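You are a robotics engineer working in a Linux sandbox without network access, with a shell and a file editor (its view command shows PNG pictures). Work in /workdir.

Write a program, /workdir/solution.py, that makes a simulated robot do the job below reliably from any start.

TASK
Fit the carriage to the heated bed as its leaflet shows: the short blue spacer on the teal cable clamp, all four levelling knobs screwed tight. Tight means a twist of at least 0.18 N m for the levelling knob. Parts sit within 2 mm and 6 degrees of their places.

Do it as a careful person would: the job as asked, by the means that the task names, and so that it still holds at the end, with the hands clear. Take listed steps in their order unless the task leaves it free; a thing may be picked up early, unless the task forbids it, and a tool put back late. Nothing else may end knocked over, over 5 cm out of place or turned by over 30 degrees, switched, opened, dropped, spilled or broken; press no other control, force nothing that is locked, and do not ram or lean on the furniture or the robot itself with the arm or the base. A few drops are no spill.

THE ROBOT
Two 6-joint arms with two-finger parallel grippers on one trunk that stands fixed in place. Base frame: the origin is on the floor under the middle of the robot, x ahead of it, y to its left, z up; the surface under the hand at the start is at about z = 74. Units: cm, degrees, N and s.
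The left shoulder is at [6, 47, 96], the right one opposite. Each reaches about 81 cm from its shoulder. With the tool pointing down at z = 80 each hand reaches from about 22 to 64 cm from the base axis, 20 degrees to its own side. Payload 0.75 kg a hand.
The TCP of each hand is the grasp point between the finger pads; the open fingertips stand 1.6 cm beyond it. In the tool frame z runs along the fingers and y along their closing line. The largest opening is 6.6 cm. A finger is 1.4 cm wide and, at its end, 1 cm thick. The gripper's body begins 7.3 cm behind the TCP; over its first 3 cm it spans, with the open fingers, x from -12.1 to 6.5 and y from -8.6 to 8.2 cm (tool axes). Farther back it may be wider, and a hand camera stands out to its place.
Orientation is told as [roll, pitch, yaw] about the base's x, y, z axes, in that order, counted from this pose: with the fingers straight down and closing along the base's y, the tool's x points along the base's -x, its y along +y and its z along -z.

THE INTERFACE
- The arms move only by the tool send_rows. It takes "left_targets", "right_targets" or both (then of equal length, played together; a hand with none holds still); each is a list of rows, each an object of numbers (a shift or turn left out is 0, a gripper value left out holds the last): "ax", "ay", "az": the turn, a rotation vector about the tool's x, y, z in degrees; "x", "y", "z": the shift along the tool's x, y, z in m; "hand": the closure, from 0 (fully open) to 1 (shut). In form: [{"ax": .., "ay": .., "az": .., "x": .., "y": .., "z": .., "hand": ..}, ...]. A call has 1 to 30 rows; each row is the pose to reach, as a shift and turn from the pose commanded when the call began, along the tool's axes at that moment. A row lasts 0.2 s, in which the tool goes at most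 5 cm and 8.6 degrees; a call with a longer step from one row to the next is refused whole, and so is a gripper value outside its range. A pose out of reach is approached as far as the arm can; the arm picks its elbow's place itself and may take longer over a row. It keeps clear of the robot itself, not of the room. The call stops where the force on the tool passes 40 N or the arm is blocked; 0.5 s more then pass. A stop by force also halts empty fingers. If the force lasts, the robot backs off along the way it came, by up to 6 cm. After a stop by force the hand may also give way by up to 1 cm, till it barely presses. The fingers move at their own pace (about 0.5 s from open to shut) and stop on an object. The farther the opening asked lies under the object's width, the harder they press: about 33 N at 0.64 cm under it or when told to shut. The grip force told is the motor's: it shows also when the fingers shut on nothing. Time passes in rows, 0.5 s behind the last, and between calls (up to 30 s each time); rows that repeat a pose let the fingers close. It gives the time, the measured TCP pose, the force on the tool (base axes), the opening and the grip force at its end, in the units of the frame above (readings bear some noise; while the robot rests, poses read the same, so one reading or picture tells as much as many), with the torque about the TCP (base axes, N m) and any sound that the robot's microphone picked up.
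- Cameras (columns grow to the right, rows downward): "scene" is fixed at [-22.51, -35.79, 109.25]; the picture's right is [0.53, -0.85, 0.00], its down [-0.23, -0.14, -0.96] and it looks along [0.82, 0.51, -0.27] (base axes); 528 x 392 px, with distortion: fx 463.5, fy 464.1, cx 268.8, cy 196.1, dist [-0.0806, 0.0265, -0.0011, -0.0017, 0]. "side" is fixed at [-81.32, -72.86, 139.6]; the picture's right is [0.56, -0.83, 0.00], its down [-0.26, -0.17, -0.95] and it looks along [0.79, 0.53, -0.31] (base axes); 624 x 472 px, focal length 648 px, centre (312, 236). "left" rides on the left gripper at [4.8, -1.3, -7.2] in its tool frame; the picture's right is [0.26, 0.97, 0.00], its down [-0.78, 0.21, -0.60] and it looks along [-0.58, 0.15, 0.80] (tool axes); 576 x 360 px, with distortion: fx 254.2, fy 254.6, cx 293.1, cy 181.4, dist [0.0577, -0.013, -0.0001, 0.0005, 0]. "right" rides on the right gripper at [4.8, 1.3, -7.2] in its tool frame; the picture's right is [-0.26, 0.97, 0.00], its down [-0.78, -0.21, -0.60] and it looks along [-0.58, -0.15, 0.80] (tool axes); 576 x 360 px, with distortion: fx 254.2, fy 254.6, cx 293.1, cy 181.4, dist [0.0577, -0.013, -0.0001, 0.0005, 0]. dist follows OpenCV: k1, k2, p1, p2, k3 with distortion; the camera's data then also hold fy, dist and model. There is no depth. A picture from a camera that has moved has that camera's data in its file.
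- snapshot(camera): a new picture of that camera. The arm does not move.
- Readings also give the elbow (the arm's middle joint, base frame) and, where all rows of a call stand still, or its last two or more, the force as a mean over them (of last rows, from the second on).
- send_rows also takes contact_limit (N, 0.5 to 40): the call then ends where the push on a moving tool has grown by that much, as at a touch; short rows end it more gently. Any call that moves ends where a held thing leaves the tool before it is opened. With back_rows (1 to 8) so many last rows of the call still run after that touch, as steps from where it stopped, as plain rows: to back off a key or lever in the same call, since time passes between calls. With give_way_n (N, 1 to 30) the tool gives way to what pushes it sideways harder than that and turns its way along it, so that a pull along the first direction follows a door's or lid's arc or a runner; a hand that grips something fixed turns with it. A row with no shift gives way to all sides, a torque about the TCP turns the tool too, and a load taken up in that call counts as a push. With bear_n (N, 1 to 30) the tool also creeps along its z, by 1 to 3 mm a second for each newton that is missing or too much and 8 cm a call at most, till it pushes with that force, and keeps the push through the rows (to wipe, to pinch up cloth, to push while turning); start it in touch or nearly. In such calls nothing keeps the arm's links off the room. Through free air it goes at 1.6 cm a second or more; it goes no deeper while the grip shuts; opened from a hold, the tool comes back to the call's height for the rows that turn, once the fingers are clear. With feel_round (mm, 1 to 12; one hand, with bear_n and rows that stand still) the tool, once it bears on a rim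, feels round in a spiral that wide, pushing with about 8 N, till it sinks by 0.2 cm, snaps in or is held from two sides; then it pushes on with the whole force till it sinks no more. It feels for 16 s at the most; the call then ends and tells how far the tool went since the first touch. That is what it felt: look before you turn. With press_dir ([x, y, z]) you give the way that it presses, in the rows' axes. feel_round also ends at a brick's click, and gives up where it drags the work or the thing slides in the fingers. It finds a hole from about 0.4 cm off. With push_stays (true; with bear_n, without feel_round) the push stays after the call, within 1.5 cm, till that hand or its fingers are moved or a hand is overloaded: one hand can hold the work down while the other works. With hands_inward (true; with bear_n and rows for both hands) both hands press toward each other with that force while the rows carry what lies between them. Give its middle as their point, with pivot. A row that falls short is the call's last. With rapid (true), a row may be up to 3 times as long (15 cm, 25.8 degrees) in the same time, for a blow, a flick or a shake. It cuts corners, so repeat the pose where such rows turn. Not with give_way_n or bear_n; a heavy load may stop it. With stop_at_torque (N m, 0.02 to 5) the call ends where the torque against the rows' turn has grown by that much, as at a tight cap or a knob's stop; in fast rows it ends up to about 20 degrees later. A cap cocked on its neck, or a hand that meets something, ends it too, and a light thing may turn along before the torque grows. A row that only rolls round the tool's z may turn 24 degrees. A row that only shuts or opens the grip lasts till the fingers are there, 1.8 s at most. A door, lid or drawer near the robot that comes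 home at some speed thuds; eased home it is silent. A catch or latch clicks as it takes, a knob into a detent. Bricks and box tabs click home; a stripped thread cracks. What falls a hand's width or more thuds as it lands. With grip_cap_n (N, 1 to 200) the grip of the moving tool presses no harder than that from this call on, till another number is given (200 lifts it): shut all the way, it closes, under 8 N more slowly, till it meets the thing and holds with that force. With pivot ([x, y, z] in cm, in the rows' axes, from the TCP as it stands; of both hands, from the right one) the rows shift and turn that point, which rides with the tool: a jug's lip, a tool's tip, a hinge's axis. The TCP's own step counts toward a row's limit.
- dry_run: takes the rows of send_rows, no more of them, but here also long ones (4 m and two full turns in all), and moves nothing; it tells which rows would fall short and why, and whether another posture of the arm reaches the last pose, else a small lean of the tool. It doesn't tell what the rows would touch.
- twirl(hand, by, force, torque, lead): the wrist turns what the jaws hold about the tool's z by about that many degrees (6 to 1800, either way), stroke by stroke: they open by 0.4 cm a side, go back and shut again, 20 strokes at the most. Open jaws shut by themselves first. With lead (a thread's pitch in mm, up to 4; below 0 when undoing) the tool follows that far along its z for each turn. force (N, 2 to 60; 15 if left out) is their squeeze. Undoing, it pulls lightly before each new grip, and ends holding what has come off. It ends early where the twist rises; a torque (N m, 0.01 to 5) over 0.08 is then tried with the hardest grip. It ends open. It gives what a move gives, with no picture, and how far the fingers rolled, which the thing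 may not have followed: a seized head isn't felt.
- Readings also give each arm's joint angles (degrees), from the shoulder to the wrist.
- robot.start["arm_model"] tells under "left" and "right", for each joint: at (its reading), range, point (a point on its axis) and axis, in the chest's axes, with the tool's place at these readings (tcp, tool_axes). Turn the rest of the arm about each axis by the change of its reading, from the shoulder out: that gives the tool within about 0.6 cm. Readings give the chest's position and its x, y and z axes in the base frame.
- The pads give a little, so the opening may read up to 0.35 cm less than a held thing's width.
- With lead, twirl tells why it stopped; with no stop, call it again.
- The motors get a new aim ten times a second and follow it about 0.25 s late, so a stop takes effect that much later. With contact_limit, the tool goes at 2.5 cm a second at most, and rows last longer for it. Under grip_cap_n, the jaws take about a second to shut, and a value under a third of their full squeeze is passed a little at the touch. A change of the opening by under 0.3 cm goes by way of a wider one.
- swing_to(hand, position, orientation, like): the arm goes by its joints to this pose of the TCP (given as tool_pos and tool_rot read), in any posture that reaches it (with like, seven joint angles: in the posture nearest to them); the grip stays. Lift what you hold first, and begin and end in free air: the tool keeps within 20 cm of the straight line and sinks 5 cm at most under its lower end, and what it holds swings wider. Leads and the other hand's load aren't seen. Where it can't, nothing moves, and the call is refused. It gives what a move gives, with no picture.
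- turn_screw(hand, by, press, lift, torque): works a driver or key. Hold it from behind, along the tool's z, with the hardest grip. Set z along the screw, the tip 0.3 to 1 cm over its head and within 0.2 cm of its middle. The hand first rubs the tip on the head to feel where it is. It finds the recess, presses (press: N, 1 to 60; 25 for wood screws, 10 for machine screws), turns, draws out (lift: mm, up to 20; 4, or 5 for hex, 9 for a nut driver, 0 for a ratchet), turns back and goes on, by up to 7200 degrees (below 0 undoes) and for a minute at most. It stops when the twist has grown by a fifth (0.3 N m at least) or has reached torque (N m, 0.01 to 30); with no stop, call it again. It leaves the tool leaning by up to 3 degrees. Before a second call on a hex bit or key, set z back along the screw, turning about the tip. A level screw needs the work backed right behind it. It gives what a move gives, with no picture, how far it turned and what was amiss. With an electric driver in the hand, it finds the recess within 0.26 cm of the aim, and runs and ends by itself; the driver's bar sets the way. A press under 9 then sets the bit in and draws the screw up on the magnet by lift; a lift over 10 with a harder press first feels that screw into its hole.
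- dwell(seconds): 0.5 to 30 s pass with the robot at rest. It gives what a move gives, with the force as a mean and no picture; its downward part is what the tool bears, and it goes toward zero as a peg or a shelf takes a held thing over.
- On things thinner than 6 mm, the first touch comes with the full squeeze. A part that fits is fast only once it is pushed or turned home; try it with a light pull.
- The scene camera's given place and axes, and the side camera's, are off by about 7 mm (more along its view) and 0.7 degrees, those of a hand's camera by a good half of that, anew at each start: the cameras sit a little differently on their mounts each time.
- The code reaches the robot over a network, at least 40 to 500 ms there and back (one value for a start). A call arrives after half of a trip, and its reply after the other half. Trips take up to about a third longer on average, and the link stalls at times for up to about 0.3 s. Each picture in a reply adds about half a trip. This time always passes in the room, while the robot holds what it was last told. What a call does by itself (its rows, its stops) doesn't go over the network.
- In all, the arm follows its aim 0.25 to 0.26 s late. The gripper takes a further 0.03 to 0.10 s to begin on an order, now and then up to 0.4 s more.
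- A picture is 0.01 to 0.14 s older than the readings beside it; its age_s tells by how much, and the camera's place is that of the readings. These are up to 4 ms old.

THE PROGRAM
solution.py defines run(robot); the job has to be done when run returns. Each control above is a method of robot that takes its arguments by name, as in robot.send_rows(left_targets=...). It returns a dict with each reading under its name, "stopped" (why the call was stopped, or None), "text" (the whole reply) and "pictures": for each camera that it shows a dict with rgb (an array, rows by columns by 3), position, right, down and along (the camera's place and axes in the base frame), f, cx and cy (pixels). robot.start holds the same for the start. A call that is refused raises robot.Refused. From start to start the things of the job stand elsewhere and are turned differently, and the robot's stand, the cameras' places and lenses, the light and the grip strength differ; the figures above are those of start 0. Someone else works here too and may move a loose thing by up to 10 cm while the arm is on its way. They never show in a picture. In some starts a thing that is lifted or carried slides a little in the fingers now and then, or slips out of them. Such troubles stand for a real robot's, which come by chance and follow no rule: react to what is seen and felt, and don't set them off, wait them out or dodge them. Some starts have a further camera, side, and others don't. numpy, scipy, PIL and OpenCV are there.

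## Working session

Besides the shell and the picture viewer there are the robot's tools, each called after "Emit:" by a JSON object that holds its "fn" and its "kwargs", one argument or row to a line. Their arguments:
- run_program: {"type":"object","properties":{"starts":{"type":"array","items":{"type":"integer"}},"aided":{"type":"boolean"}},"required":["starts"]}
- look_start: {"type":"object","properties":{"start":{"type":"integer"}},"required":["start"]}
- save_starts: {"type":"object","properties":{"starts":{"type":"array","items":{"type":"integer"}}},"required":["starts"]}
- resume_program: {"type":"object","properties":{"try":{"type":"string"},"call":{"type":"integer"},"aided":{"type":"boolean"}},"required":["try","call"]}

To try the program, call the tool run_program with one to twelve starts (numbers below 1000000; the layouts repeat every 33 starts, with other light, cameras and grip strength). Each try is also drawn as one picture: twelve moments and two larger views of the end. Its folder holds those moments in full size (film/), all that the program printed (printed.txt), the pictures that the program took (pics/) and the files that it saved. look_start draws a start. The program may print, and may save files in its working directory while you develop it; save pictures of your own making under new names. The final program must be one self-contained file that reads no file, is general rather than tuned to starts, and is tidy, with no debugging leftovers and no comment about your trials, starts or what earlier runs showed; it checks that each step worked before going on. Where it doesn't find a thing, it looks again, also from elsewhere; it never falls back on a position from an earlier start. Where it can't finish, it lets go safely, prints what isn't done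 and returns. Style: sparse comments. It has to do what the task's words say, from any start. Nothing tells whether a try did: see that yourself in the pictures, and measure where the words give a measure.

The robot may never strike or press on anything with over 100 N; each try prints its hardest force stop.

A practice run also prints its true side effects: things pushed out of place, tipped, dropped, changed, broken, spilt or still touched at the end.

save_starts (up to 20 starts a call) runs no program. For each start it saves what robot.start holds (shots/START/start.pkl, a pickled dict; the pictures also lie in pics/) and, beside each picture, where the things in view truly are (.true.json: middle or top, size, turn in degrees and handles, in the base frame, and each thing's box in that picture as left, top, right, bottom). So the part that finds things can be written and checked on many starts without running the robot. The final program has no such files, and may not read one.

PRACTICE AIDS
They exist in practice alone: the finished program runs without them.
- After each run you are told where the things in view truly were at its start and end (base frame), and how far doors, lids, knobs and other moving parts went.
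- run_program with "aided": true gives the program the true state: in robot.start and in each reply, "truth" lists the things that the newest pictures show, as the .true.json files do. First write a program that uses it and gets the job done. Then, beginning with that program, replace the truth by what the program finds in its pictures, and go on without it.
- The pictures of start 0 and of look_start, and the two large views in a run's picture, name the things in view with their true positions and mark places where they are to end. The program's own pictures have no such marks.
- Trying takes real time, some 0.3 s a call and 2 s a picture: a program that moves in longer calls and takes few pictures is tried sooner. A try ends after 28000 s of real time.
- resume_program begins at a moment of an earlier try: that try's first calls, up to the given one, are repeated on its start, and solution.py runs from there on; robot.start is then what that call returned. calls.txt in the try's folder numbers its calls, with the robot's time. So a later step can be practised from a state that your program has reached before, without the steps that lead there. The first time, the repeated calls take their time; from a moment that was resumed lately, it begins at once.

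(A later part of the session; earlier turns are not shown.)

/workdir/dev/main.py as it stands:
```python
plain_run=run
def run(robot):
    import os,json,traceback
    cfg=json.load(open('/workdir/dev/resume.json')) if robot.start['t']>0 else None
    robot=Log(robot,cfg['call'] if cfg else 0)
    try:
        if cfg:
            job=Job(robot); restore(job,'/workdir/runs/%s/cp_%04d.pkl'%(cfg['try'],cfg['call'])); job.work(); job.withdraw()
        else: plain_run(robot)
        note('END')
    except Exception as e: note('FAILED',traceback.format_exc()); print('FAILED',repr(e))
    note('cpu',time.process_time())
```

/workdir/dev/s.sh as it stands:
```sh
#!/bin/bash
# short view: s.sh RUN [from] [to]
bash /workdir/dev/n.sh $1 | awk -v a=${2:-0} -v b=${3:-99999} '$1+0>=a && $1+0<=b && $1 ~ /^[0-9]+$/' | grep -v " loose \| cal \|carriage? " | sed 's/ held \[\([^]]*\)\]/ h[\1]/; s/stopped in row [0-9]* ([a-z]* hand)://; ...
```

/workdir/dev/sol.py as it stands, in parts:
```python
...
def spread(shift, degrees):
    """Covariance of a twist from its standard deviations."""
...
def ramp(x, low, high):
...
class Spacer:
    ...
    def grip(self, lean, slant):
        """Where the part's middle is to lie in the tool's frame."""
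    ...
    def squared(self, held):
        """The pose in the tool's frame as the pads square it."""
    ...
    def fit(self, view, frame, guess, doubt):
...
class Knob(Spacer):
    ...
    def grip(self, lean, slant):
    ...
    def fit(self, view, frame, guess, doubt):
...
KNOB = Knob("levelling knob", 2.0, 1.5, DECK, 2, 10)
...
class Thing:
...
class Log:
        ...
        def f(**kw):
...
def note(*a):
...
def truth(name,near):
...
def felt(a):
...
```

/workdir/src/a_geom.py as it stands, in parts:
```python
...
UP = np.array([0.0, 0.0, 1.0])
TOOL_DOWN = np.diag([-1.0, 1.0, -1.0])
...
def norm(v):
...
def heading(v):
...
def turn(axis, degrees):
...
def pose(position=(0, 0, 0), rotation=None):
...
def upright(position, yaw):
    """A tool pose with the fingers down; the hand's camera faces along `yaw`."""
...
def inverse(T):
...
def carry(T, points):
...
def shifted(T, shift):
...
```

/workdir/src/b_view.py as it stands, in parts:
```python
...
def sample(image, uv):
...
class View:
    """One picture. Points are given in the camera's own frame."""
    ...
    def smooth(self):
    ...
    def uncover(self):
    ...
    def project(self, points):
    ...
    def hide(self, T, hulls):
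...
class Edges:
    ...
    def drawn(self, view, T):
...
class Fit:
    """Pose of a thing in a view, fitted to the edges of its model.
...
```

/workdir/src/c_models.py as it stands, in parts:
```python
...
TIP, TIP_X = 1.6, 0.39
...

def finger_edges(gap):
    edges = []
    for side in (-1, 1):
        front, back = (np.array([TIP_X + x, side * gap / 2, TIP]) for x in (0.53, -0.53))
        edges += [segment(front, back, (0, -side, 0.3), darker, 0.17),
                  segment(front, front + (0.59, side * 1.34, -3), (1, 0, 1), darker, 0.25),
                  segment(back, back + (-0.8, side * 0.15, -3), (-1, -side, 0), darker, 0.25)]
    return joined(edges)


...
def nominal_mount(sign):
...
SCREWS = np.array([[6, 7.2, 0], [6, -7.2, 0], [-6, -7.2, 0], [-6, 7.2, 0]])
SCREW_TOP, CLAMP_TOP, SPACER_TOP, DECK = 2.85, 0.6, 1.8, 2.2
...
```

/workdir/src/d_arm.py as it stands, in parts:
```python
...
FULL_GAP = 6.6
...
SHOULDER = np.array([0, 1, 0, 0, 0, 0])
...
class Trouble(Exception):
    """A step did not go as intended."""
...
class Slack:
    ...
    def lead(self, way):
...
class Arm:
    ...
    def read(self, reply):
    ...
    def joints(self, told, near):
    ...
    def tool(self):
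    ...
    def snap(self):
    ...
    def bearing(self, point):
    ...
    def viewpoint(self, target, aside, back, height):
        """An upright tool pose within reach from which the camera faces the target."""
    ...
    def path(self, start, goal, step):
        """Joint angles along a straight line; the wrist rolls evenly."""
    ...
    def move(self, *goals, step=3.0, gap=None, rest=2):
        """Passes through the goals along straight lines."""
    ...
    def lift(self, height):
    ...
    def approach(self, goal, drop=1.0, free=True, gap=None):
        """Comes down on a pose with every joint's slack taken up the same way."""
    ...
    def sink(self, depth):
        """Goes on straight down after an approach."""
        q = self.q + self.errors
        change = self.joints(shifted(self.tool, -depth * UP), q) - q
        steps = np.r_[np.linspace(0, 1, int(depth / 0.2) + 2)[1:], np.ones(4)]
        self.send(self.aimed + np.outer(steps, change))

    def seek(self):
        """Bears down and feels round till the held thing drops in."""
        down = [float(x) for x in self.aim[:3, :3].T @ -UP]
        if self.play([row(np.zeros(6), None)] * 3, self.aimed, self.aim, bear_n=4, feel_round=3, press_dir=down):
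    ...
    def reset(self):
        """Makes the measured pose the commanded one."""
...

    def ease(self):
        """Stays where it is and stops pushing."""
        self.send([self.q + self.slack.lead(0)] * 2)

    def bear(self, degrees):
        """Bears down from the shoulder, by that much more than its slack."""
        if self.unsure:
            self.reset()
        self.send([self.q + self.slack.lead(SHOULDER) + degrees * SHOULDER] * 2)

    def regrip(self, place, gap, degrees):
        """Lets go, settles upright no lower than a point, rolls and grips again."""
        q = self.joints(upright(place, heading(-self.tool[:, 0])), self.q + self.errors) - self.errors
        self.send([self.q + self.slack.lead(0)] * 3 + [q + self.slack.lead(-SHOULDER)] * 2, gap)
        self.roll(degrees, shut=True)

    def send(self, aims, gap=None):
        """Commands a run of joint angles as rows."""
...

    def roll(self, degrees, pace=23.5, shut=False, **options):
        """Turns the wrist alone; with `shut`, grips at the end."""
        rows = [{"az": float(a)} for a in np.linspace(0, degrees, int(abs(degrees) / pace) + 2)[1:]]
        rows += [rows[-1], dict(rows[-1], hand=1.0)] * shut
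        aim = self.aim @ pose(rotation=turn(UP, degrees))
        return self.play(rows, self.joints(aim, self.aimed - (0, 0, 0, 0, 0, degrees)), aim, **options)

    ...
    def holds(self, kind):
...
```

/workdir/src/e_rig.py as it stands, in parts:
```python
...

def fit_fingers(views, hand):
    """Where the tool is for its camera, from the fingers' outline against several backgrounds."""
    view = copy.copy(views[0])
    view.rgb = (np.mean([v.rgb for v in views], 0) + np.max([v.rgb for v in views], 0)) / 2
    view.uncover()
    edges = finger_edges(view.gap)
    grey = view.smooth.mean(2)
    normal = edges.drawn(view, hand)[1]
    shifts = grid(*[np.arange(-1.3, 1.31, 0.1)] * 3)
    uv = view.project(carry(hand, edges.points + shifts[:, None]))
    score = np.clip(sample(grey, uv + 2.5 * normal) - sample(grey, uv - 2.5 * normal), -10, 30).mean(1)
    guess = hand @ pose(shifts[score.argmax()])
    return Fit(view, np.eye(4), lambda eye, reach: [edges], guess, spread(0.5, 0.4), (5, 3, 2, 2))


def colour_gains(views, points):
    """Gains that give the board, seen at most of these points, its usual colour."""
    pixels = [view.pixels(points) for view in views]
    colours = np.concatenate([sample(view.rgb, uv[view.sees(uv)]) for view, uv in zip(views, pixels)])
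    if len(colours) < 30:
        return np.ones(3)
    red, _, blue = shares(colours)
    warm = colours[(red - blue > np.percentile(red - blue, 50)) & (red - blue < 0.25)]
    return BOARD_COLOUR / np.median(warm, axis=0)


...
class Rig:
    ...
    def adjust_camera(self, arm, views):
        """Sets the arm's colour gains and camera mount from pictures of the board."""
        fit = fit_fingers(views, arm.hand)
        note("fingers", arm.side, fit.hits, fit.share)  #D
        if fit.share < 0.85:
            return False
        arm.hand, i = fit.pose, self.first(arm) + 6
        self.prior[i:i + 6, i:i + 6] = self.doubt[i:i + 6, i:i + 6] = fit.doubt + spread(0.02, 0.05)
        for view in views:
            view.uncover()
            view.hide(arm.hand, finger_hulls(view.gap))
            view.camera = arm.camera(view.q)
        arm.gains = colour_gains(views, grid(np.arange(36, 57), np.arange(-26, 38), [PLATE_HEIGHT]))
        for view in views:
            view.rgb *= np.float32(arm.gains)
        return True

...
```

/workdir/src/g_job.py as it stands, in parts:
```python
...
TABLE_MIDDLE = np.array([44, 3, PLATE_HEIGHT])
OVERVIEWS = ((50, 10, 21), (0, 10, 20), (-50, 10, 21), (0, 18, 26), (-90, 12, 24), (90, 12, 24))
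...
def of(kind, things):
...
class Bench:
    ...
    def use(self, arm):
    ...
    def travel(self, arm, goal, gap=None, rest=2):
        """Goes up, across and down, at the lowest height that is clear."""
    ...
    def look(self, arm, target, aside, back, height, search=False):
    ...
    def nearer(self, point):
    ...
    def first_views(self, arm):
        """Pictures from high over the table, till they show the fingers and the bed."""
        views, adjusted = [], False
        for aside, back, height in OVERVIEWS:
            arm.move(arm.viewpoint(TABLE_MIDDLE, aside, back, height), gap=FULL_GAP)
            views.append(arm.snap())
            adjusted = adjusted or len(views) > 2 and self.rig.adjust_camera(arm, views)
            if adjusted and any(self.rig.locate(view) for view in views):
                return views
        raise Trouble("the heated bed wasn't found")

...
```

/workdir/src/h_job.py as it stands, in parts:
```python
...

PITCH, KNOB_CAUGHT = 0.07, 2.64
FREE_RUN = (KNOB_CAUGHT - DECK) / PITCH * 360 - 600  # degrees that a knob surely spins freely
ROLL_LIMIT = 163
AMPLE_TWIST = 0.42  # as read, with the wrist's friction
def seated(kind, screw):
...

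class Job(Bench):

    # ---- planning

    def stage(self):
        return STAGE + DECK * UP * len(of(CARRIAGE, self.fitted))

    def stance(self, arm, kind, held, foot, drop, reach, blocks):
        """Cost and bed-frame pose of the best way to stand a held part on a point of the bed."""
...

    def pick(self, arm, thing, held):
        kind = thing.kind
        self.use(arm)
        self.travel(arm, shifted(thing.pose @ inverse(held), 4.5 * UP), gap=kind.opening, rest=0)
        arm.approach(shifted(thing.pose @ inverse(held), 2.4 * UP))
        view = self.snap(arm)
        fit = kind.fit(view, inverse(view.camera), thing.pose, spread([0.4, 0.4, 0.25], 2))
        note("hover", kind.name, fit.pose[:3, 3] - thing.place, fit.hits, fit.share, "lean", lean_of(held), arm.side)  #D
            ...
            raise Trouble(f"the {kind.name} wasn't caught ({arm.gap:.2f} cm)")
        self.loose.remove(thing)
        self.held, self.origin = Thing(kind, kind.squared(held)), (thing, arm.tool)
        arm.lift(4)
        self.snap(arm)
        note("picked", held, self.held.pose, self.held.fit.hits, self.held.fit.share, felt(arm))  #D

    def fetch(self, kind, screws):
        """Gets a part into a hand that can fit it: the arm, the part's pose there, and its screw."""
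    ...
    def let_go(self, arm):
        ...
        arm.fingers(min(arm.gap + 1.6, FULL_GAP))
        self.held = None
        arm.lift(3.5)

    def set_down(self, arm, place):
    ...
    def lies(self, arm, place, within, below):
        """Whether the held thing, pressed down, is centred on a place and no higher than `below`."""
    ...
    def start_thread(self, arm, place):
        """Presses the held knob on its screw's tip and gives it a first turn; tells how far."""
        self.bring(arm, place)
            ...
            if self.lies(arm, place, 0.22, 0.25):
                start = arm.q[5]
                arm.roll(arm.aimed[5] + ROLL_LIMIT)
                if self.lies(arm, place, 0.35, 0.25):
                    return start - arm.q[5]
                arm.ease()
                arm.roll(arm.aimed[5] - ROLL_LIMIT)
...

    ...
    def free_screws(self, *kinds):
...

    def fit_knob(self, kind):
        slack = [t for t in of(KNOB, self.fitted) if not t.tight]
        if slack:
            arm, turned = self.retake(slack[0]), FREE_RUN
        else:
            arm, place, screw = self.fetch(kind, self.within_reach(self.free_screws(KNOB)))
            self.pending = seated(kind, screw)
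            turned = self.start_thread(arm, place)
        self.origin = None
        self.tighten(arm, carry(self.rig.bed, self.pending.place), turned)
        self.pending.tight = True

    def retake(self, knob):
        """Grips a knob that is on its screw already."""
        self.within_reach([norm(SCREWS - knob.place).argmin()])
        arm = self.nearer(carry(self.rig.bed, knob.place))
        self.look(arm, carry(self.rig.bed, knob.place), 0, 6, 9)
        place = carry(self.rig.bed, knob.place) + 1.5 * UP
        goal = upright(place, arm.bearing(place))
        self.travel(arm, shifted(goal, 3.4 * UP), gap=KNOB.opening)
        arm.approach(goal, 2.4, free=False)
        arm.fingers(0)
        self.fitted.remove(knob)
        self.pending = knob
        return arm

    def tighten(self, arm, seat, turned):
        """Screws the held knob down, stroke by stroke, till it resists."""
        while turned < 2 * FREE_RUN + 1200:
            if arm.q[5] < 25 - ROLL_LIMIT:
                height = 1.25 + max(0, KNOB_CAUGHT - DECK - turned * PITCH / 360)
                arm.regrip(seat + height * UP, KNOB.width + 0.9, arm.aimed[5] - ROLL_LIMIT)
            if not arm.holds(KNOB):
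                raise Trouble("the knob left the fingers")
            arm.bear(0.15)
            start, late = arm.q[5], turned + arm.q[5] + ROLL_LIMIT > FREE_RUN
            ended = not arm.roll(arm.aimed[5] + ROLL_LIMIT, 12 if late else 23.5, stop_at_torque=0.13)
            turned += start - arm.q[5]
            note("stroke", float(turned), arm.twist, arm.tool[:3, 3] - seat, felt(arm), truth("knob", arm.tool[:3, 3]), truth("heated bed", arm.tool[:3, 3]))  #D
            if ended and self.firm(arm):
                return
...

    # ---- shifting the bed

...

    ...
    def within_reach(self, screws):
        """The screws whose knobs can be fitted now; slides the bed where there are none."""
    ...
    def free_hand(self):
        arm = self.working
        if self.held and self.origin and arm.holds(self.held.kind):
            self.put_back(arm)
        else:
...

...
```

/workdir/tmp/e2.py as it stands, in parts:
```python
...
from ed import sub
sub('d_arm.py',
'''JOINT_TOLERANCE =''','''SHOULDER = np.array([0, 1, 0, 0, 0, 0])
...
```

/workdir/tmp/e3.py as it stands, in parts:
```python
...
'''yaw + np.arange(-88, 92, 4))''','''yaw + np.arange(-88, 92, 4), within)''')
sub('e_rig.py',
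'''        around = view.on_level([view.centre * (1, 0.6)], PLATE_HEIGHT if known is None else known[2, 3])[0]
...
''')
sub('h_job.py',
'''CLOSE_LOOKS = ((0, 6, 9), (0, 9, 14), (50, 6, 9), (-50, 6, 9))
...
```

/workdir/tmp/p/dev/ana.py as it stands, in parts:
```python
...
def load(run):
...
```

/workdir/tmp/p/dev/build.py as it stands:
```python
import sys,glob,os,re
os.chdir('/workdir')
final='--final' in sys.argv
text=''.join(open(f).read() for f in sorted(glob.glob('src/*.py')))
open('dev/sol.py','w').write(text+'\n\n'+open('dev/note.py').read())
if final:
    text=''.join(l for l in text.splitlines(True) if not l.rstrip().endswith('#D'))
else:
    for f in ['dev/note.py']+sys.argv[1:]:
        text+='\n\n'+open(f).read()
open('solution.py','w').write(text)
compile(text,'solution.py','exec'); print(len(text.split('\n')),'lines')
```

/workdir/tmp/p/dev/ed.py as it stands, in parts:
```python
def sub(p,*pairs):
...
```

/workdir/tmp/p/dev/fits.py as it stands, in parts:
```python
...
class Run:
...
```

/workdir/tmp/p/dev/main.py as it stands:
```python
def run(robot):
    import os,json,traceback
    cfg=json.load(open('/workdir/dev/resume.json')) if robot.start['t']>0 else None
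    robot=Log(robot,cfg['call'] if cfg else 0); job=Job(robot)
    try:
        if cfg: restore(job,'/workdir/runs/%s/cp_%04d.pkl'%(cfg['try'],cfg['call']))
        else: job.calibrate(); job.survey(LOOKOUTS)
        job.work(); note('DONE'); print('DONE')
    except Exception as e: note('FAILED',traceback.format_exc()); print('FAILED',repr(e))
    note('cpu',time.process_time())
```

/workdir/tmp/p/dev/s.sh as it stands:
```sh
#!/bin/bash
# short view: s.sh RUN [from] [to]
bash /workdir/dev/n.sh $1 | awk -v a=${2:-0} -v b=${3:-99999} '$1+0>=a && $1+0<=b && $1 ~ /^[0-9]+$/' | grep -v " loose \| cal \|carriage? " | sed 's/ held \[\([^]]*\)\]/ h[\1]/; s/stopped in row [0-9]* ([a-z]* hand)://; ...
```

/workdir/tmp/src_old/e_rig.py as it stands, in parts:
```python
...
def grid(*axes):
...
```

```bash
cd /workdir && cp -r src tmp/src_022 && cat dev/ed.py && cat > tmp/e1.py <<'EOF'
import sys; sys.path.insert(0,'dev')
from ed import sub
sub('d_arm.py',
'''        self.send(self.aimed + np.outer(steps, change))
''','''        try:
            self.send(self.aimed + np.outer(steps, change))
        except Trouble:  # the joints' friction can pass for a hard touch
            self.ease(press=0.4)
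''',
'''    def ease(self):
        """Stays where it is and stops pushing."""
        self.send([self.q + self.slack.lead(0)] * 2)

    def bear(self, degrees):
        """Bears down from the shoulder, by that much more than its slack."""
        if self.unsure:
            self.reset()
        self.send([self.q + self.slack.lead(SHOULDER) + degrees * SHOULDER] * 2)

    def regrip(self, place, gap, degrees):
        """Lets go, settles upright no lower than a point, rolls and grips again."""
        q = self.joints(upright(place, heading(-self.tool[:, 0])), self.q + self.errors) - self.errors
        self.send([self.q + self.slack.lead(0)] * 3 + [q + self.slack.lead(-SHOULDER)] * 2, gap)
        self.roll(degrees, shut=True)
''','''    def ease(self, press=0.0):
        """Stays where it is and stops pushing, or bears down from the shoulder by `press` degrees."""
        if self.unsure:
            self.reset()
        self.send([self.q + self.slack.lead(np.sign(press) * SHOULDER) + press * SHOULDER] * 2)
''',
'''    def roll(self, degrees, pace=23.5, shut=False, **options):
        """Turns the wrist alone; with `shut`, grips at the end."""
        rows = [{"az": float(a)} for a in np.linspace(0, degrees, int(abs(degrees) / pace) + 2)[1:]]
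        rows += [rows[-1], dict(rows[-1], hand=1.0)] * shut
''','''    def roll(self, degrees, pace=23.5, **options):
        """Turns the wrist alone; False where that was stopped."""
        rows = [{"az": float(a)} for a in np.linspace(0, degrees, int(abs(degrees) / pace) + 2)[1:]]
''')
sub('h_job.py',
'''PITCH, KNOB_CAUGHT = 0.07, 2.64
FREE_RUN = (KNOB_CAUGHT - DECK) / PITCH * 360 - 600  # degrees that a knob surely spins freely
''','''THREAD_RUN = 0.44  # how far a knob goes down from its first catch to its seat
TURNING_GRIP = pose((0, 0, TIP), TOOL_DOWN)  # keeps the fingertips well above the carriage
''',
'''    def pick(self, arm, thing, held):
        kind = thing.kind
        self.use(arm)
        self.travel(arm, shifted(thing.pose @ inverse(held), 4.5 * UP), gap=kind.opening, rest=0)
        arm.approach(shifted(thing.pose @ inverse(held), 2.4 * UP))
        view = self.snap(arm)
''','''    def close_on(self, arm, thing, held):
        """Has a last look at a thing from just above it, comes down and grips it."""
        kind = thing.kind
        arm.approach(shifted(thing.pose @ inverse(held), 2.4 * UP), gap=kind.opening)
        view = arm.snap()
''',
'''        self.loose.remove(thing)
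        self.held, self.origin = Thing(kind, kind.squared(held)), (thing, arm.tool)
        arm.lift(4)
        self.snap(arm)
        note("picked", held, ''','''        self.held = Thing(kind, kind.squared(held))

    def pick(self, arm, thing, held):
        self.use(arm)
        self.travel(arm, shifted(thing.pose @ inverse(held), 4.5 * UP), gap=thing.kind.opening, rest=0)
        self.close_on(arm, thing, held)
        self.loose.remove(thing)
        self.origin = thing, arm.tool
        held = self.held.pose  #D
        arm.lift(4)
        self.snap(arm)
        note("picked", held, ''',
'''        self.held = None
        arm.lift(3.5)
''','''        self.held = self.origin = None
        arm.lift(3.5)
''',
'''        """Presses the held knob on its screw's tip and gives it a first turn; tells how far."""''',
'''        """Presses the held knob on its screw's tip and gives it a first turn."""''',
'''                start = arm.q[5]
                arm.roll(arm.aimed[5] + ROLL_LIMIT)
                if self.lies(arm, place, 0.35, 0.25):
                    return start - arm.q[5]
''','''                self.turned = arm.q[5] + ROLL_LIMIT  #D
                arm.roll(arm.aimed[5] + ROLL_LIMIT)
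                if self.lies(arm, place, 0.35, 0.25):
                    return
''',
'KNOB_CAUGHT - DECK)\n        return view','THREAD_RUN)\n        return view')
s=open('src/h_job.py').read()
a=s.index('    def fit_knob(self'); b=s.index('    # ---- shifting the bed')
s=s[:a]+'''    def fit_knob(self, kind):
        slack = [t for t in of(KNOB, self.fitted) if not t.tight]
        if slack:
            arm = self.return_to(slack[0])
        else:
            arm, place, screw = self.fetch(kind, self.within_reach(self.free_screws(KNOB)))
            self.pending = seated(kind, screw)
            self.start_thread(arm, place)
            self.regrip(arm)
        self.tighten(arm, resists=bool(slack))
        self.pending.tight = True

    def return_to(self, knob):
        """Takes hold of a knob that is on its screw already; gives the arm."""
        self.within_reach([norm(SCREWS - knob.place).argmin()])
        arm = self.nearer(carry(self.rig.bed, knob.place))
        self.look(arm, carry(self.rig.bed, knob.place), 0, 6, 9)
        thing = wound_back(arm, carry(self.rig.bed, knob.place + THREAD_RUN / 2 * UP))
        self.travel(arm, shifted(thing.pose @ inverse(TURNING_GRIP), 3.5 * UP))
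        self.fitted.remove(knob)
        self.pending = knob
        self.close_on(arm, thing, TURNING_GRIP)
        return arm

    def regrip(self, arm):
        """Lifts off the held knob, winds the wrist back and takes hold again."""
        thing = wound_back(arm, carry(arm.tool, self.held.place))
        self.let_go(arm)
        arm.roll(arm.aimed[5] - ROLL_LIMIT)
        self.close_on(arm, thing, TURNING_GRIP)

    def tighten(self, arm, resists):
        """Screws the held knob down, stroke by stroke, till it is firm in a fresh grip."""
        for _ in range(14):
            arm.sink(0.45)
            start = arm.q[5]  #D
            if resists and self.firm(arm):
                self.turned += start - arm.q[5]; note("stroke", float(self.turned), arm.twist)  #D
                return
            resists = not arm.roll(arm.aimed[5] + ROLL_LIMIT, 12, stop_at_torque=0.13)
            self.turned += start - arm.q[5]; note("stroke", float(self.turned), arm.twist, arm.tool[:3, 3] - carry(self.rig.bed, self.pending.place), felt(arm), truth("knob", arm.tool[:3, 3]), truth("heated bed", arm.tool[:3, 3]))  #D
            self.regrip(arm)
        raise Trouble("a knob didn't get tight")

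    def firm(self, arm):
        """Turns on in small steps; True once the twist is ample."""
        for _ in range(14):
            if not arm.roll(5) or not arm.holds(KNOB):
                raise Trouble("the hold on the knob was lost")
            note("firm", arm.twist, arm.q[5], arm.aimed[5], felt(arm), truth("knob", arm.tool[:3, 3]), truth("heated bed", arm.tool[:3, 3]))  #D
            if arm.twist > AMPLE_TWIST:
                return True
        return False

'''+s[b:]
s=s.replace('''class Job(Bench):
''','''def wound_back(arm, place):
    """A knob at this place, turned so that the hand on it has its wrist wound back."""
    return Thing(KNOB, pose(place, turn(UP, arm.bearing(place) + ROLL_LIMIT)))


class Job(Bench):
''')
s=s.replace("if self.held and self.origin and arm.holds(self.held.kind):","if self.origin and arm.holds(self.held.kind):")
open('src/h_job.py','w').write(s)
sub('g_job.py',
'''        views, adjusted = [], False
        for aside, back, height in OVERVIEWS:
''','''        arm.move(arm.viewpoint(TABLE_MIDDLE + (0, np.copysign(30, arm.chain.shoulder[1]), 0), 0, 10, 20), gap=FULL_GAP)
        views, adjusted = [arm.snap()], False
        for aside, back, height in OVERVIEWS:
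''','len(views) > 2 and','len(views) > 3 and')
sub('e_rig.py','if fit.share < 0.85:','if fit.share < 1.02 - 0.025 * len(views):')
EOF
python3 tmp/e1.py && grep -n "bear(\|KNOB_CAUGHT\|FREE_RUN\|PITCH\b" src/*.py; cat src/a_geom.py
```

```text
def sub(p,*pairs):
    p='/workdir/src/'+p; s=open(p).read()
    for a,b in zip(pairs[::2],pairs[1::2]):
        assert s.count(a)==1,(a,s.count(a)); s=s.replace(a,b)
    open(p,'w').write(s)
src/c_models.py:36:TRACE_PITCH = 0.7231
src/c_models.py:67:        step = self.out[:, None] * (phase * TRACE_PITCH / (2 * np.pi))[:, None]
src/c_models.py:77:        shift = np.arctan2(terms[:, 1], terms[:, 0]) * TRACE_PITCH / (2 * np.pi)
src/c_models.py:106:    grid = np.array([[x, -7.62 + k * TRACE_PITCH, 0] for k in range(1, 21) for x in np.arange(-6.4, 7.3, 0.8)])
src/e_rig.py:40:    for shift in sorted(grid((0, -0.6, 0.6), (0, -TRACE_PITCH, TRACE_PITCH), [0]), key=norm):
"""Fit the carriage to the heated bed: spacers, carriage, levelling knobs.

Lengths are in cm. Poses are 4x4 matrices; a twist is a shift followed by a
rotation vector in radians. The heated bed is the yardstick: each picture of it
refines both its place and the joint errors of the arm that took the picture.
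"""
import copy

import cv2
import numpy as np
from scipy.spatial.transform import Rotation

DEG = np.pi / 180
UP = np.array([0.0, 0.0, 1.0])
TOOL_DOWN = np.diag([-1.0, 1.0, -1.0])


# ---------------------------------------------------------------- geometry

def norm(v):
    return np.linalg.norm(v, axis=-1)


def unit(v):
    v = np.asarray(v, float)
    return v / np.maximum(norm(v), 1e-9)[..., None]


def wrap(angle, period=360.0):
    return (angle + period / 2) % period - period / 2


def heading(v):
    return np.arctan2(v[1], v[0]) / DEG


def level(angle):
    return np.array([np.cos(angle * DEG), np.sin(angle * DEG), 0.0])


def turn(axis, degrees):
    return Rotation.from_rotvec(unit(axis) * degrees * DEG).as_matrix()


def swing(a, b):
    """The smallest rotation that takes direction a to direction b."""
    return turn(np.cross(a, b), between(a, b))


def between(a, b):
    return np.arctan2(norm(np.cross(a, b)), np.dot(a, b)) / DEG


def pose(position=(0, 0, 0), rotation=None):
    T = np.eye(4)
    T[:3, 3] = position
    if rotation is not None:
        u, _, v = np.linalg.svd(rotation)
        T[:3, :3] = u @ v
    return T


def upright(position, yaw):
    """A tool pose with the fingers down; the hand's camera faces along `yaw`."""
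    return pose(position, turn(UP, yaw) @ TOOL_DOWN)


def inverse(T):
    return np.linalg.inv(T)


def carry(T, points):
    return np.asarray(points, float) @ T[:3, :3].T + T[:3, 3]


def shifted(T, shift):
    return pose(shift) @ T


def from_twist(x):
    return pose(x[:3], Rotation.from_rotvec(x[3:]).as_matrix())


def to_twist(T):
    return np.r_[T[:3, 3], Rotation.from_matrix(T[:3, :3]).as_rotvec()]


def difference(goal, now):
    """Shift and turn from one pose to another, in base axes."""
    spin = Rotation.from_matrix(goal[:3, :3] @ now[:3, :3].T).as_rotvec()
    return np.r_[goal[:3, 3] - now[:3, 3], spin]


def spread(shift, degrees):
    """Covariance of a twist from its standard deviations."""
    return np.diag(np.r_[np.ones(3) * shift, np.ones(3) * degrees * DEG] ** 2)


def ramp(x, low, high):
    return np.clip((x - low) / (high - low), 0, 1)


def grid(*axes):
    return np.stack(np.meshgrid(*axes, indexing="ij"), -1).reshape(-1, len(axes))
```

```bash
cd /workdir && python3 - <<'EOF'
import sys; sys.path.insert(0,'dev')
from ed import sub
sub('h_job.py','class Job(Bench):\n\n','class Job(Bench):\n    turned = 0  #D\n\n')
EOF
python3 dev/build.py dev/main.py && python3 -c "import ast;ast.parse(open('solution.py').read())" && python3 -m pyflakes solution.py 2>&1 | head
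```

```text
2050 lines
python3.13: No module named pyflakes
```

Emit:
{"fn": "run_program", "kwargs": {
  "starts": [6,9],
  "aided": true
}}

```text
start 6: the program ran to its end; ended at 72 s after 34 calls; force stops 0; side effects: none; picture: runs/024_start6/film.png
truly, at the start (base frame, cm): tall spacer middle [41.1, 23.7, 75.7], turned 60.0 degrees; tall spacer middle [36.6, 27.4, 75.7], turned 8.0 degrees; tall spacer middle [29.2, 7.6, 75.7], turned -162.0 degrees; short spacer middle [39.2, 35.7, 75.4], turned 83.0 degrees; bed carriage middle [50.8, -22.7, 76.6], turned 6.0 degrees; levelling knob middle [56.4, 5.2, 75.5], turned 70.0 degrees; levelling knob middle [58.6, 18.2, 75.5], turned -150.0 degrees; levelling knob middle [43.0, 30.7, 75.5], turned -23.0 degrees; levelling knob middle [60.8, 26.6, 75.2], turned -5.0 degrees; heated bed middle [41.9, 5.5, 76.5], turned -90.0 degrees; heated bed kit board middle [44.0, 5.5, 74.9], turned -90.0 degrees; heated bed leaflet middle [75.8, -3.3, 87.3], turned -87.0 degrees
truly, at the end (base frame, cm): tall spacer middle [41.1, 23.7, 75.7], turned 60.0 degrees; tall spacer middle [36.6, 27.4, 75.7], turned 8.0 degrees; tall spacer middle [29.2, 7.6, 75.7], turned -162.0 degrees; short spacer middle [39.2, 35.7, 75.4], turned 83.0 degrees; bed carriage middle [50.8, -22.7, 76.6], turned 6.0 degrees; levelling knob middle [56.4, 5.2, 75.5], turned 70.0 degrees; levelling knob middle [58.6, 18.2, 75.5], turned -150.0 degrees; levelling knob middle [43.0, 30.7, 75.5], turned -23.0 degrees; levelling knob middle [60.8, 26.6, 75.2], turned -5.0 degrees; heated bed middle [41.9, 5.5, 76.5], turned -90.0 degrees; heated bed kit board middle [44.0, 5.5, 74.9], turned -90.0 degrees
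Stopped: the heated bed wasn't found.
Not done: tall spacer, short spacer, carriage, levelling knob.

start 9: the program ran to its end; ended at 1446 s after 670 calls; force stops 0; side effects: none; picture: runs/024_start9/film.png
truly, at the start (base frame, cm): tall spacer middle [34.7, 11.7, 75.7], turned 169.0 degrees; tall spacer middle [54.4, 5.5, 75.7], turned 27.0 degrees; tall spacer middle [52.2, 18.6, 75.7], turned -179.0 degrees; short spacer middle [26.5, 33.6, 74.6], turned -177.0 degrees; bed carriage middle [40.6, -24.7, 76.8], turned 21.0 degrees; levelling knob middle [55.2, 31.4, 75.5], turned 31.0 degrees; levelling knob middle [46.8, 25.8, 75.5], turned -92.0 degrees; levelling knob middle [36.6, 33.3, 75.5], turned 127.0 degrees; levelling knob middle [67.2, 26.9, 74.8], turned -172.0 degrees; heated bed middle [41.9, 0.5, 76.5], turned -90.0 degrees; heated bed kit board middle [44.0, 0.5, 74.9], turned -90.0 degrees
truly, at the end (base frame, cm): tall spacer middle [35.9, 7.2, 76.2], turned -17.0 degrees; tall spacer middle [47.8, -7.3, 76.2], turned -3.0 degrees; tall spacer middle [35.8, -7.1, 76.2], turned 51.0 degrees; short spacer middle [48.0, 7.2, 76.5], turned -2.0 degrees; bed carriage middle [41.8, 0.0, 78.2], turned -91.0 degrees; levelling knob middle [35.8, -7.1, 78.2], turned 124.0 degrees; levelling knob middle [36.0, 7.3, 78.2], turned 47.0 degrees; levelling knob middle [48.0, 7.1, 78.2], turned -126.0 degrees; levelling knob middle [47.8, -7.3, 78.2], turned -57.0 degrees; heated bed middle [42.3, 0.0, 76.5], turned -91.0 degrees; heated bed kit board middle [44.2, 0.4, 74.9], turned -90.0 degrees
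The carriage is fitted and all four knobs are tight.
```

```bash
cd /workdir && cat runs/024_start6/notes.txt | cut -c1-200; python3 tmp/fing.py 024_start6; python3 dev/sum.py 024;  W=220 bash dev/s.sh 024_start9 560 670
```

```text
   1    1 reset [ 0.06 -0.08 -0.28 -0.09  0.15  0.06] F[-1.3, 2.1, 0.3] T[-0.03, -0.07, -0.03] gap6.61 
   2    2 reset [ 0.01 -0.19 -0.47 -0.    0.29  0.01] F[-2.9, -4.5, -0.7] T[0.14, -0.09, -0.01] gap6.59 
  11   17 fingers left 62 1.00
  11   17    wider 51 0 442 -> 51 0 442 [-0.05  0.25  0.01  0.05  0.02  1.83]
  11   17    wider 19 4 194 -> 19 3 194 [ 1.3   0.2  -2.43  4.45 -2.85 -6.96]
  11   17    wider 21 3 194 -> 20 3 194 [ 3.52 -1.19 -2.41  4.53 -2.62  8.94]
  11   17    wider 10 1 201 -> 10 1 201 [ 1.72  0.32 -0.26  0.46 -0.79 -4.09]
  13   26 cal left True 280 0.88
  15   30 cal left True 412 0.97
  17   35 cal left True 475 0.96
  26   51 fingers right 52 0.84
  28   55 fingers right 52 0.84
  30   59 fingers right 52 0.84
  32   64 fingers right 52 0.84
  34   72 END
  34   72 cpu 10.89
024_start6 right 7 52 [-0.2  0.1  0.3] [-0.17  0.17  0.2  -0.55  0.15  1.24]
024_start6 t72 seeks0
024_start9 K(2230 s1 f10 0.49 z-0.01 78.2) K(2203 s1 f5 0.44 z0.06 78.2) K(2200 s1 f6 0.43 z0.19 78.2) K(2223 s1 f8 0.45 z0.18 78.2) t1446 seeks0
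 561 1219 wider 186 26 227 -> 188 24 227 [.01 -.03 .06 .08 -.15 .05]
 561 1219 picked <[.06 0 1.16] z[-0 0 -1] y180> <[.03 .02 1.09] z[-0 0 -1] y180> 66 .86 F[-.4,-1.2,-5.5] T[.2,-.08,.0] gap3.69 
 561 1219 destination 6.64 <[6 -7.2 3.6] z[0 0 1] y100> 1
 567 1232 offset [-.02 -.01 .54] .02 h[.08 .03 1.04] 1.09 66 .86 bed 148 .97 F [2.8 3.7 2.2] T [47.6,-7.0,79.3] y-7 t1 T [42.1,.1]-90
 569 1235 offset [.01 -.11 -.08] .11 h[.1 .03 1.05] .39 66 .86 bed 102 .94 F [1.7 2.7 14] T [47.7,-7.1,78.7] T [42.1,.1]-90
 571 1238 wider 63 46 119 -> 66 43 118 [-.05 -.01 -.06 .11 -.01 .09]
 571 1238 sight first 63 46 119
 573 1239 wider 66 42 119 -> 68 40 118 [0 .03 -.06 .12 -0 -.14]
 573 1239 offset [.08 .04 -.16] .09 h[.07 0 1.04] -.27 70 .90 bed 66 .55 F [-15.2 -13.5 9.6] T [47.7,-7.1,78.6] T [42.1,.1]-90
 579 1250 hover knob [.02 -.03 .06] 98 .94 lean -.00 right
 580 1255 at [-.01 -.03 -.02] F[.6,2.4,3.1] T[-.1,.19,-.02] gap5.58 
 583 1264 stroke 538.05 .05 [.12 .06 1.99] F[-7.7,-6.1,6.1] T[-.01,-.17,.05] gap3.72 T [47.8,-7.0,78.6] T [42.1,.2]-90
 589 1275 hover knob [-.01 -.03 .1] 98 .94 lean -.00 right
 590 1279 at [-.01 -0 .05] F[.7,.8,3.2] T[-.13,.19,-.06] gap5.62 
 593 1288 stroke 859.73 .04 [.15 .05 1.86] F[4.0,4.0,9.6] T[-.22,.14,.04] gap3.76 T [47.8,-7.0,78.5] T [42.2,.2]-90
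 599 1299 hover knob [.02 0 .16] 98 .94 lean -.00 right
 600 1303 at [.03 .02 .06] F[1.4,1.9,2.3] T[-.11,.19,-.04] gap5.57 
 603 1313 stroke 1181.43 .03 [.22 .17 1.84] F[3.6,5.0,9.3] T[-.12,.02,.03] gap3.75 T [47.8,-7.0,78.4] T [42.2,.2]-90
 609 1323 hover knob [-.11 -.17 .06] 99 .95 lean -.00 right
 610 1328 at [0 .02 .04] F[3.3,3.5,2.8] T[-.13,.16,-.04] gap5.58 
 613 1337 stroke 1503.43 .05 [.14 -.02 1.77] F[-14.2,-12.2,6.2] T[.16,-.41,.05] gap3.71 T [47.8,-7.1,78.4] T [42.2,.1]-90
 619 1348 hover knob [.02 .01 .13] 99 .95 lean -.00 right
 620 1352 at [-.08 .08 .13] F[-2.7,-1.8,2.4] T[-.02,.07,.02] gap5.58 
 623 1361 stroke 1825.08 .10 [.16 -.13 1.66] F[-4.7,-2.7,8.7] T[-.17,.12,.1] gap3.76 T [47.8,-7.2,78.3] T [42.2,.1]-90
 629 1372 hover knob [-.1 -.12 .04] 99 .95 lean -.00 right
 630 1376 at [.02 .05 -.06] F[2.4,2.7,3.1] T[-.1,.2,-.04] gap5.64 
 633 1386 stroke 2146.91 .04 [.12 -.17 1.64] F[-5.4,-4.4,8.2] T[-.02,-.16,.04] gap3.77 T [47.8,-7.3,78.2] T [42.2,.0]-91
 639 1396 hover knob [.04 .02 .23] 100 .96 lean -.00 right
 640 1400 at [.03 .01 -.14] F[2.2,3.0,3.0] T[-.1,.17,-.05] gap5.56 
 643 1406 STOPPED F[5.1,4.6,1.9] T[-.17,.23,-.16] gap3.70 [' the torque grew by the amount asked']
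 643 1406 stroke 2185.16 -.16 [.21 -.24 1.82] F[5.1,4.6,1.9] T[-.17,.23,-.16] gap3.70 [' the torque grew by the amount asked'] T [47.8,-7.3,78.2] T [42.3,.0]-91
 644 1407 reset [-.01 -0 .01 -0 -.01 -.21] F[-2.1,-2.3,9.6] T[.02,-.1,-.03] gap3.70 
 650 1415 hover knob [-0 .03 .13] 99 .95 lean -.00 right
 651 1419 at [.01 .03 -.05] F[2.2,3.9,3.1] T[-.18,.13,-.04] gap5.57 
 654 1423 firm .24 155.97 154.65 F[-11.0,-7.7,8.3] T[-.02,-.19,.24] gap3.79 T [47.8,-7.3,78.2] T [42.3,.0]-91
 655 1424 firm .28 150.88 149.65 F[-2.0,-2.0,8.1] T[-.12,.13,.28] gap3.76 T [47.8,-7.3,78.2] T [42.3,.0]-91
 656 1425 firm .09 145.56 144.65 F[-10.0,-8.5,6.7] T[.02,.0,.09] gap3.74 T [47.8,-7.3,78.2] T [42.3,.0]-91
 657 1425 firm .26 141.16 139.64 F[-12.8,-12.5,6.8] T[.09,-.16,.26] gap3.68 T [47.8,-7.3,78.2] T [42.3,.0]-91
 658 1426 firm .29 136.43 134.64 F[-13.2,-13.2,7.2] T[.13,-.15,.29] gap3.68 T [47.8,-7.3,78.2] T [42.3,.0]-91
 659 1427 firm .41 131.38 129.64 F[5.6,4.5,12.3] T[-.32,.24,.41] gap3.68 T [47.8,-7.3,78.2] T [42.3,.0]-91
 660 1428 firm .39 126.46 124.64 F[.8,.2,11.4] T[.04,-.07,.39] gap3.68 T [47.8,-7.3,78.2] T [42.3,.0]-91
 661 1428 firm .45 121.58 119.64 F[1.7,.4,11.8] T[.07,-.04,.45] gap3.68 T [47.8,-7.3,78.2] T [42.3,.0]-91
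 661 1428 stroke 2223.29 .45
 665 1432 wider 279 53 372 -> 274 64 371 [.1 -.11 .07 -.1 .5 -.72]
 665 1432 confirm True knob [.17 -.07 .18] .70 91 .88 T [47.8,-7.3,78.2] T [42.3,.0]-91
 670 1446 END
 670 1446 cpu 64.61
```

View /workdir/tmp/fits.png

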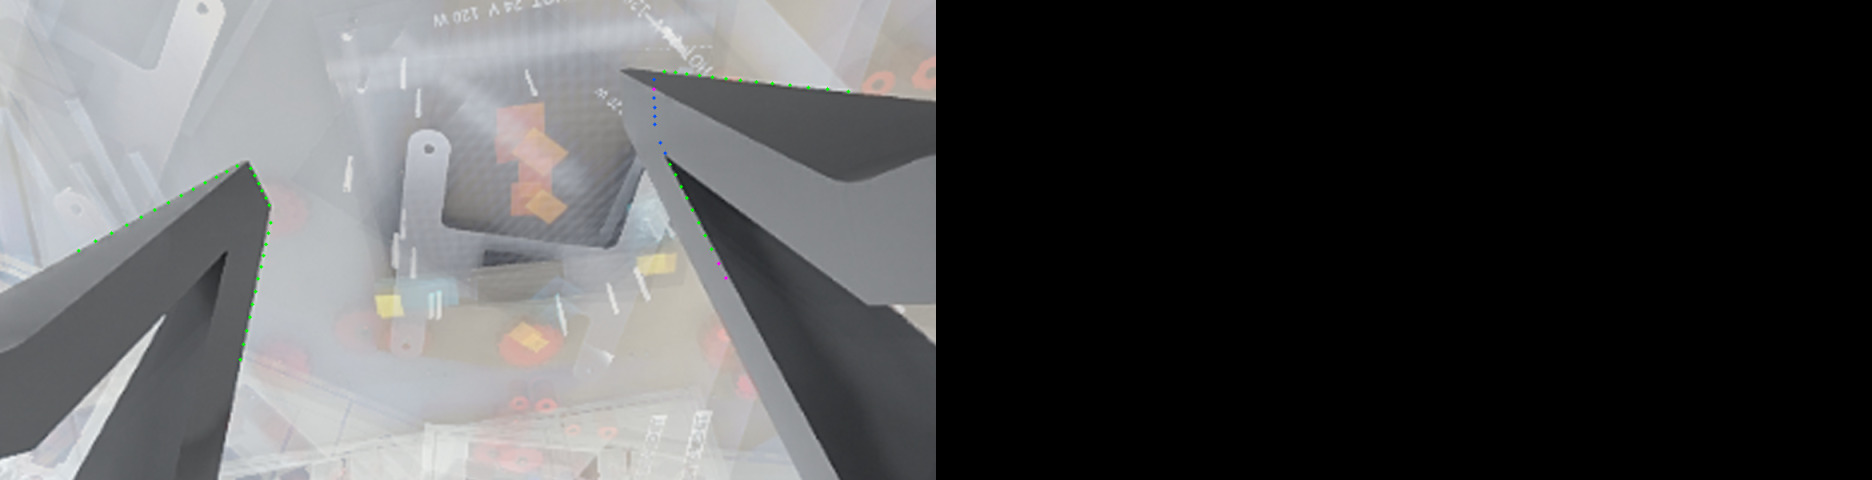

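```bash
cd /workdir && cat > tmp/e2.py <<'EOF'
import sys; sys.path.insert(0,'dev')
from ed import sub
s=open('src/e_rig.py').read()
a=s.index('def fit_fingers'); b=s.index('def colour_gains')
s=s[:a]+'''def fit_fingers(views, hand):
    """Where the tool is for its camera, from the fingers' outline against several backgrounds."""
    edges = finger_edges(views[0].gap)
    normal = edges.drawn(views[0], hand)[1]
    shifts = grid(*[np.arange(-1.3, 1.31, 0.1)] * 3)
    uv = views[0].project(carry(hand, edges.points + shifts[:, None]))
    score = 0
    for view in views:
        view.uncover()
        grey = view.smooth.mean(2)
        score += np.minimum(np.abs(sample(grey, uv + 2 * normal) - sample(grey, uv - 2 * normal)), 15).mean(1)
    guess = hand @ pose(shifts[score.argmax()])
    fits = [Fit(view, np.eye(4), lambda eye, reach: [edges], guess, spread(0.5, 0.4), (4, 3, 2, 2)) for view in views]
    return max(fits, key=lambda fit: fit.merit)


'''+s[b:]
s=s.replace('''        for view in views:
            view.uncover()
            view.hide(arm.hand''','''        for view in views:
            view.hide(arm.hand''')
open('src/e_rig.py','w').write(s)
sub('c_models.py','''def finger_edges(gap):''','''def unlike(inside, outside):
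    return ramp(norm(outside - inside), 8, 25)


def finger_edges(gap):''','(0, -side, 0.3), darker','(0, -side, 0.3), unlike','(1, 0, 1), darker','(1, 0, 1), unlike','(-1, -side, 0), darker','(-1, -side, 0), unlike')
EOF
python3 tmp/e2.py; python3 dev/build.py dev/main.py; cat > tmp/fing2.py <<'EOF'
import sys,glob,time; sys.path.insert(0,'dev')
from fits import *
for d in sorted(glob.glob('runs/02[0124]_*')):
    name=d[5:]; R=Run(name); L=load('runs/'+name); out=[]
    for side in ('left','right'):
        fs=[f for f in R.F if 'fit_fingers' in f['who'] and f['side']==side]; f=fs[0]
        vs=[View(r['pictures'][side]) for i,(n,kw,r) in enumerate(L) if n=='snapshot' and kw['camera']==side and i<=f['n']]
        for v in vs: v.gap=f['gap']
        nom=inverse(nominal_mount(1 if side=='left' else -1))
        t=time.time(); g=fit_fingers(vs,nom); t=time.time()-t
        tip=np.array([TIP_X,0,TIP]); dd=carry(inverse(g.pose),carry(f['pose'],tip))-tip
        singles=[norm(carry(inverse(fit_fingers([v],nom).pose),carry(g.pose,tip))-tip) for v in vs]
        out.append('%s old%d new%d/%d d%s singles%s'%(side[0],f['hits'],g.hits,g.strays,dd.round(2),np.round(singles,2)))
    print(name,*out,'%.1f'%t); del R,L
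EOF
python3 tmp/fing2.py
```

```text
2054 lines
020_start0 l old62 new62/0 d[ 0. -0. -0.] singles[0.] r old60 new60/1 d[-0. -0.  0.] singles[0.] 0.2
020_start1 l old61 new61/1 d[ 0. -0.  0.] singles[0.] r old53 new57/4 d[ 0.28  0.35 -0.88] singles[0.] 0.2
020_start10 l old59 new62/0 d[-0.  0. -0.] singles[0.] r old49 new60/1 d[ 0.18  0.34 -0.65] singles[0.] 0.2
020_start2 l old58 new59/1 d[ 0.  0. -0.] singles[0.] r old50 new52/2 d[ 0.    0.   -0.01] singles[0.] 0.2
020_start25 l old62 new62/0 d[-0.  0.  0.] singles[0.] r old56 new57/0 d[ 0.  0. -0.] singles[0.] 0.3
020_start7 l old61 new62/0 d[ 0.  0. -0.] singles[0.] r old61 new61/0 d[-0.  0.  0.] singles[0.] 0.2
021_start0 l old62 new62/0 d[-0.    0.    0.01] singles[0. 0. 0.] r old62 new61/0 d[ 0.    0.   -0.01] singles[0.01 0.01 0.  ] 0.3
021_start1 l old62 new62/0 d[-0.   -0.    0.02] singles[0.03 0.02 0.  ] r old62 new62/0 d[ 0. -0. -0.] singles[0.01 0.01 0.  ] 0.5
021_start10 l old62 new62/0 d[-0.01 -0.    0.02] singles[0.02 0.01 0.  ] r old52 new60/2 d[ 0.19  0.35 -0.64] singles[0.   0.   0.01] 0.3
021_start25 l old62 new62/0 d[ 0. -0.  0.] singles[0.   0.   0.01] r old61 new61/1 d[ 0. -0.  0.] singles[0.01 0.   0.  ] 0.3
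021_start3 l old62 new62/0 d[-0. -0. -0.] singles[0.   0.   0.01] r old53 new61/0 d[ 0.    0.   -0.01] singles[0.   0.   0.01] 0.4
021_start7 l old62 new62/0 d[ 0. -0. -0.] singles[0.   0.   0.01] r old62 new61/0 d[-0.  0.  0.] singles[0.01 0.   0.01] 0.3
022_start11 l old61 new61/1 d[-0.01 -0.    0.02] singles[0.03 0.02 0.  ] r old61 new61/0 d[ 0. -0. -0.] singles[0.   0.01 0.01] 0.3
022_start12 l old62 new62/0 d[ 0.   -0.   -0.01] singles[0.   0.   0.01] r old62 new61/0 d[0. 0. 0.] singles[0.04 0.   0.  ] 0.3
022_start14 l old62 new62/0 d[-0.  0. -0.] singles[0.02 0.   0.02] r old61 new61/1 d[ 0.  0. -0.] singles[0. 0. 0.] 0.4
022_start20 l old62 new62/0 d[-0.   -0.    0.01] singles[0.02 0.02 0.  ] r old60 new61/0 d[ 0.  0. -0.] singles[0.04 0.02 0.  ] 0.3
022_start21 l old62 new62/0 d[ 0.   -0.   -0.01] singles[0.   0.   0.01] r old59 new62/0 d[ 0.    0.   -0.01] singles[0.01 0.02 0.  ] 0.3
022_start27 l old62 new62/0 d[-0. -0. -0.] singles[0.   0.01 0.01] r old62 new62/0 d[-0. -0.  0.] singles[0.01 0.01 0.  ] 0.3
022_start31 l old62 new62/0 d[-0.    0.    0.01] singles[0.   0.   0.01] r old60 new60/1 d[0. 0. 0.] singles[0.   0.02 0.  ] 0.3
022_start4 l old62 new62/0 d[-0.  0.  0.] singles[0.   0.01 0.01] r old62 new61/1 d[ 0.01  0.   -0.  ] singles[0.01 0.01 0.  ] 0.3
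022_start5 l old62 new62/0 d[-0. -0. -0.] singles[0.01 0.   0.01] r old54 new55/4 d[ 0.02  0.02 -0.05] singles[0.06 0.78 0.  ] 0.3
022_start6 l old62 new62/0 d[ 0. -0.  0.] singles[0.01 0.01 0.  ] r old52 new58/2 d[ 0.23  0.33 -0.75] singles[0.   0.01 0.01] 0.3
022_start8 l old62 new62/0 d[-0. -0. -0.] singles[0.01 0.   0.01] r old61 new61/1 d[-0. -0.  0.] singles[0.01 0.   0.  ] 0.3
022_start9 l old62 new62/0 d[ 0.   -0.   -0.01] singles[0.   0.   0.02] r old61 new61/1 d[ 0.01 -0.    0.01] singles[0.04 0.84 0.  ] 0.3
024_start6 l old62 new62/0 d[ 0. -0.  0.] singles[0.   0.   0.01 0.  ] r old52 new60/2 d[ 0.24  0.32 -0.75] singles[0.   0.   0.04 0.01] 0.3
024_start9 l old62 new62/0 d[ 0. -0.  0.] singles[0.   0.01 0.01 0.01] r old62 new61/1 d[ 0.    0.01 -0.02] singles[0.02 0.03 0.84 0.  ] 0.3
```

```bash
cd /workdir && cat > tmp/e3.py <<'EOF'
import sys; sys.path.insert(0,'dev')
from ed import sub
sub('e_rig.py','1.02 - 0.025 * len(views)','1 - 0.025 * len(views)')
sub('h_job.py','''        for _ in range(14):
            if not arm.roll(5) or not arm.holds(KNOB):
''','''        for _ in range(16):
            before = arm.twist
            if not arm.roll(5) or not arm.holds(KNOB):
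''','if arm.twist > AMPLE_TWIST:','if (before + arm.twist) / 2 > AMPLE_TWIST:')
EOF
python3 tmp/e3.py; python3 dev/build.py dev/main.py; rm -rf runs/00* runs/01[0-6]* runs/023*; df -h . | tail -1
```

```text
2055 lines
/dev/vda        252G  5.0G   77G   7% /
```

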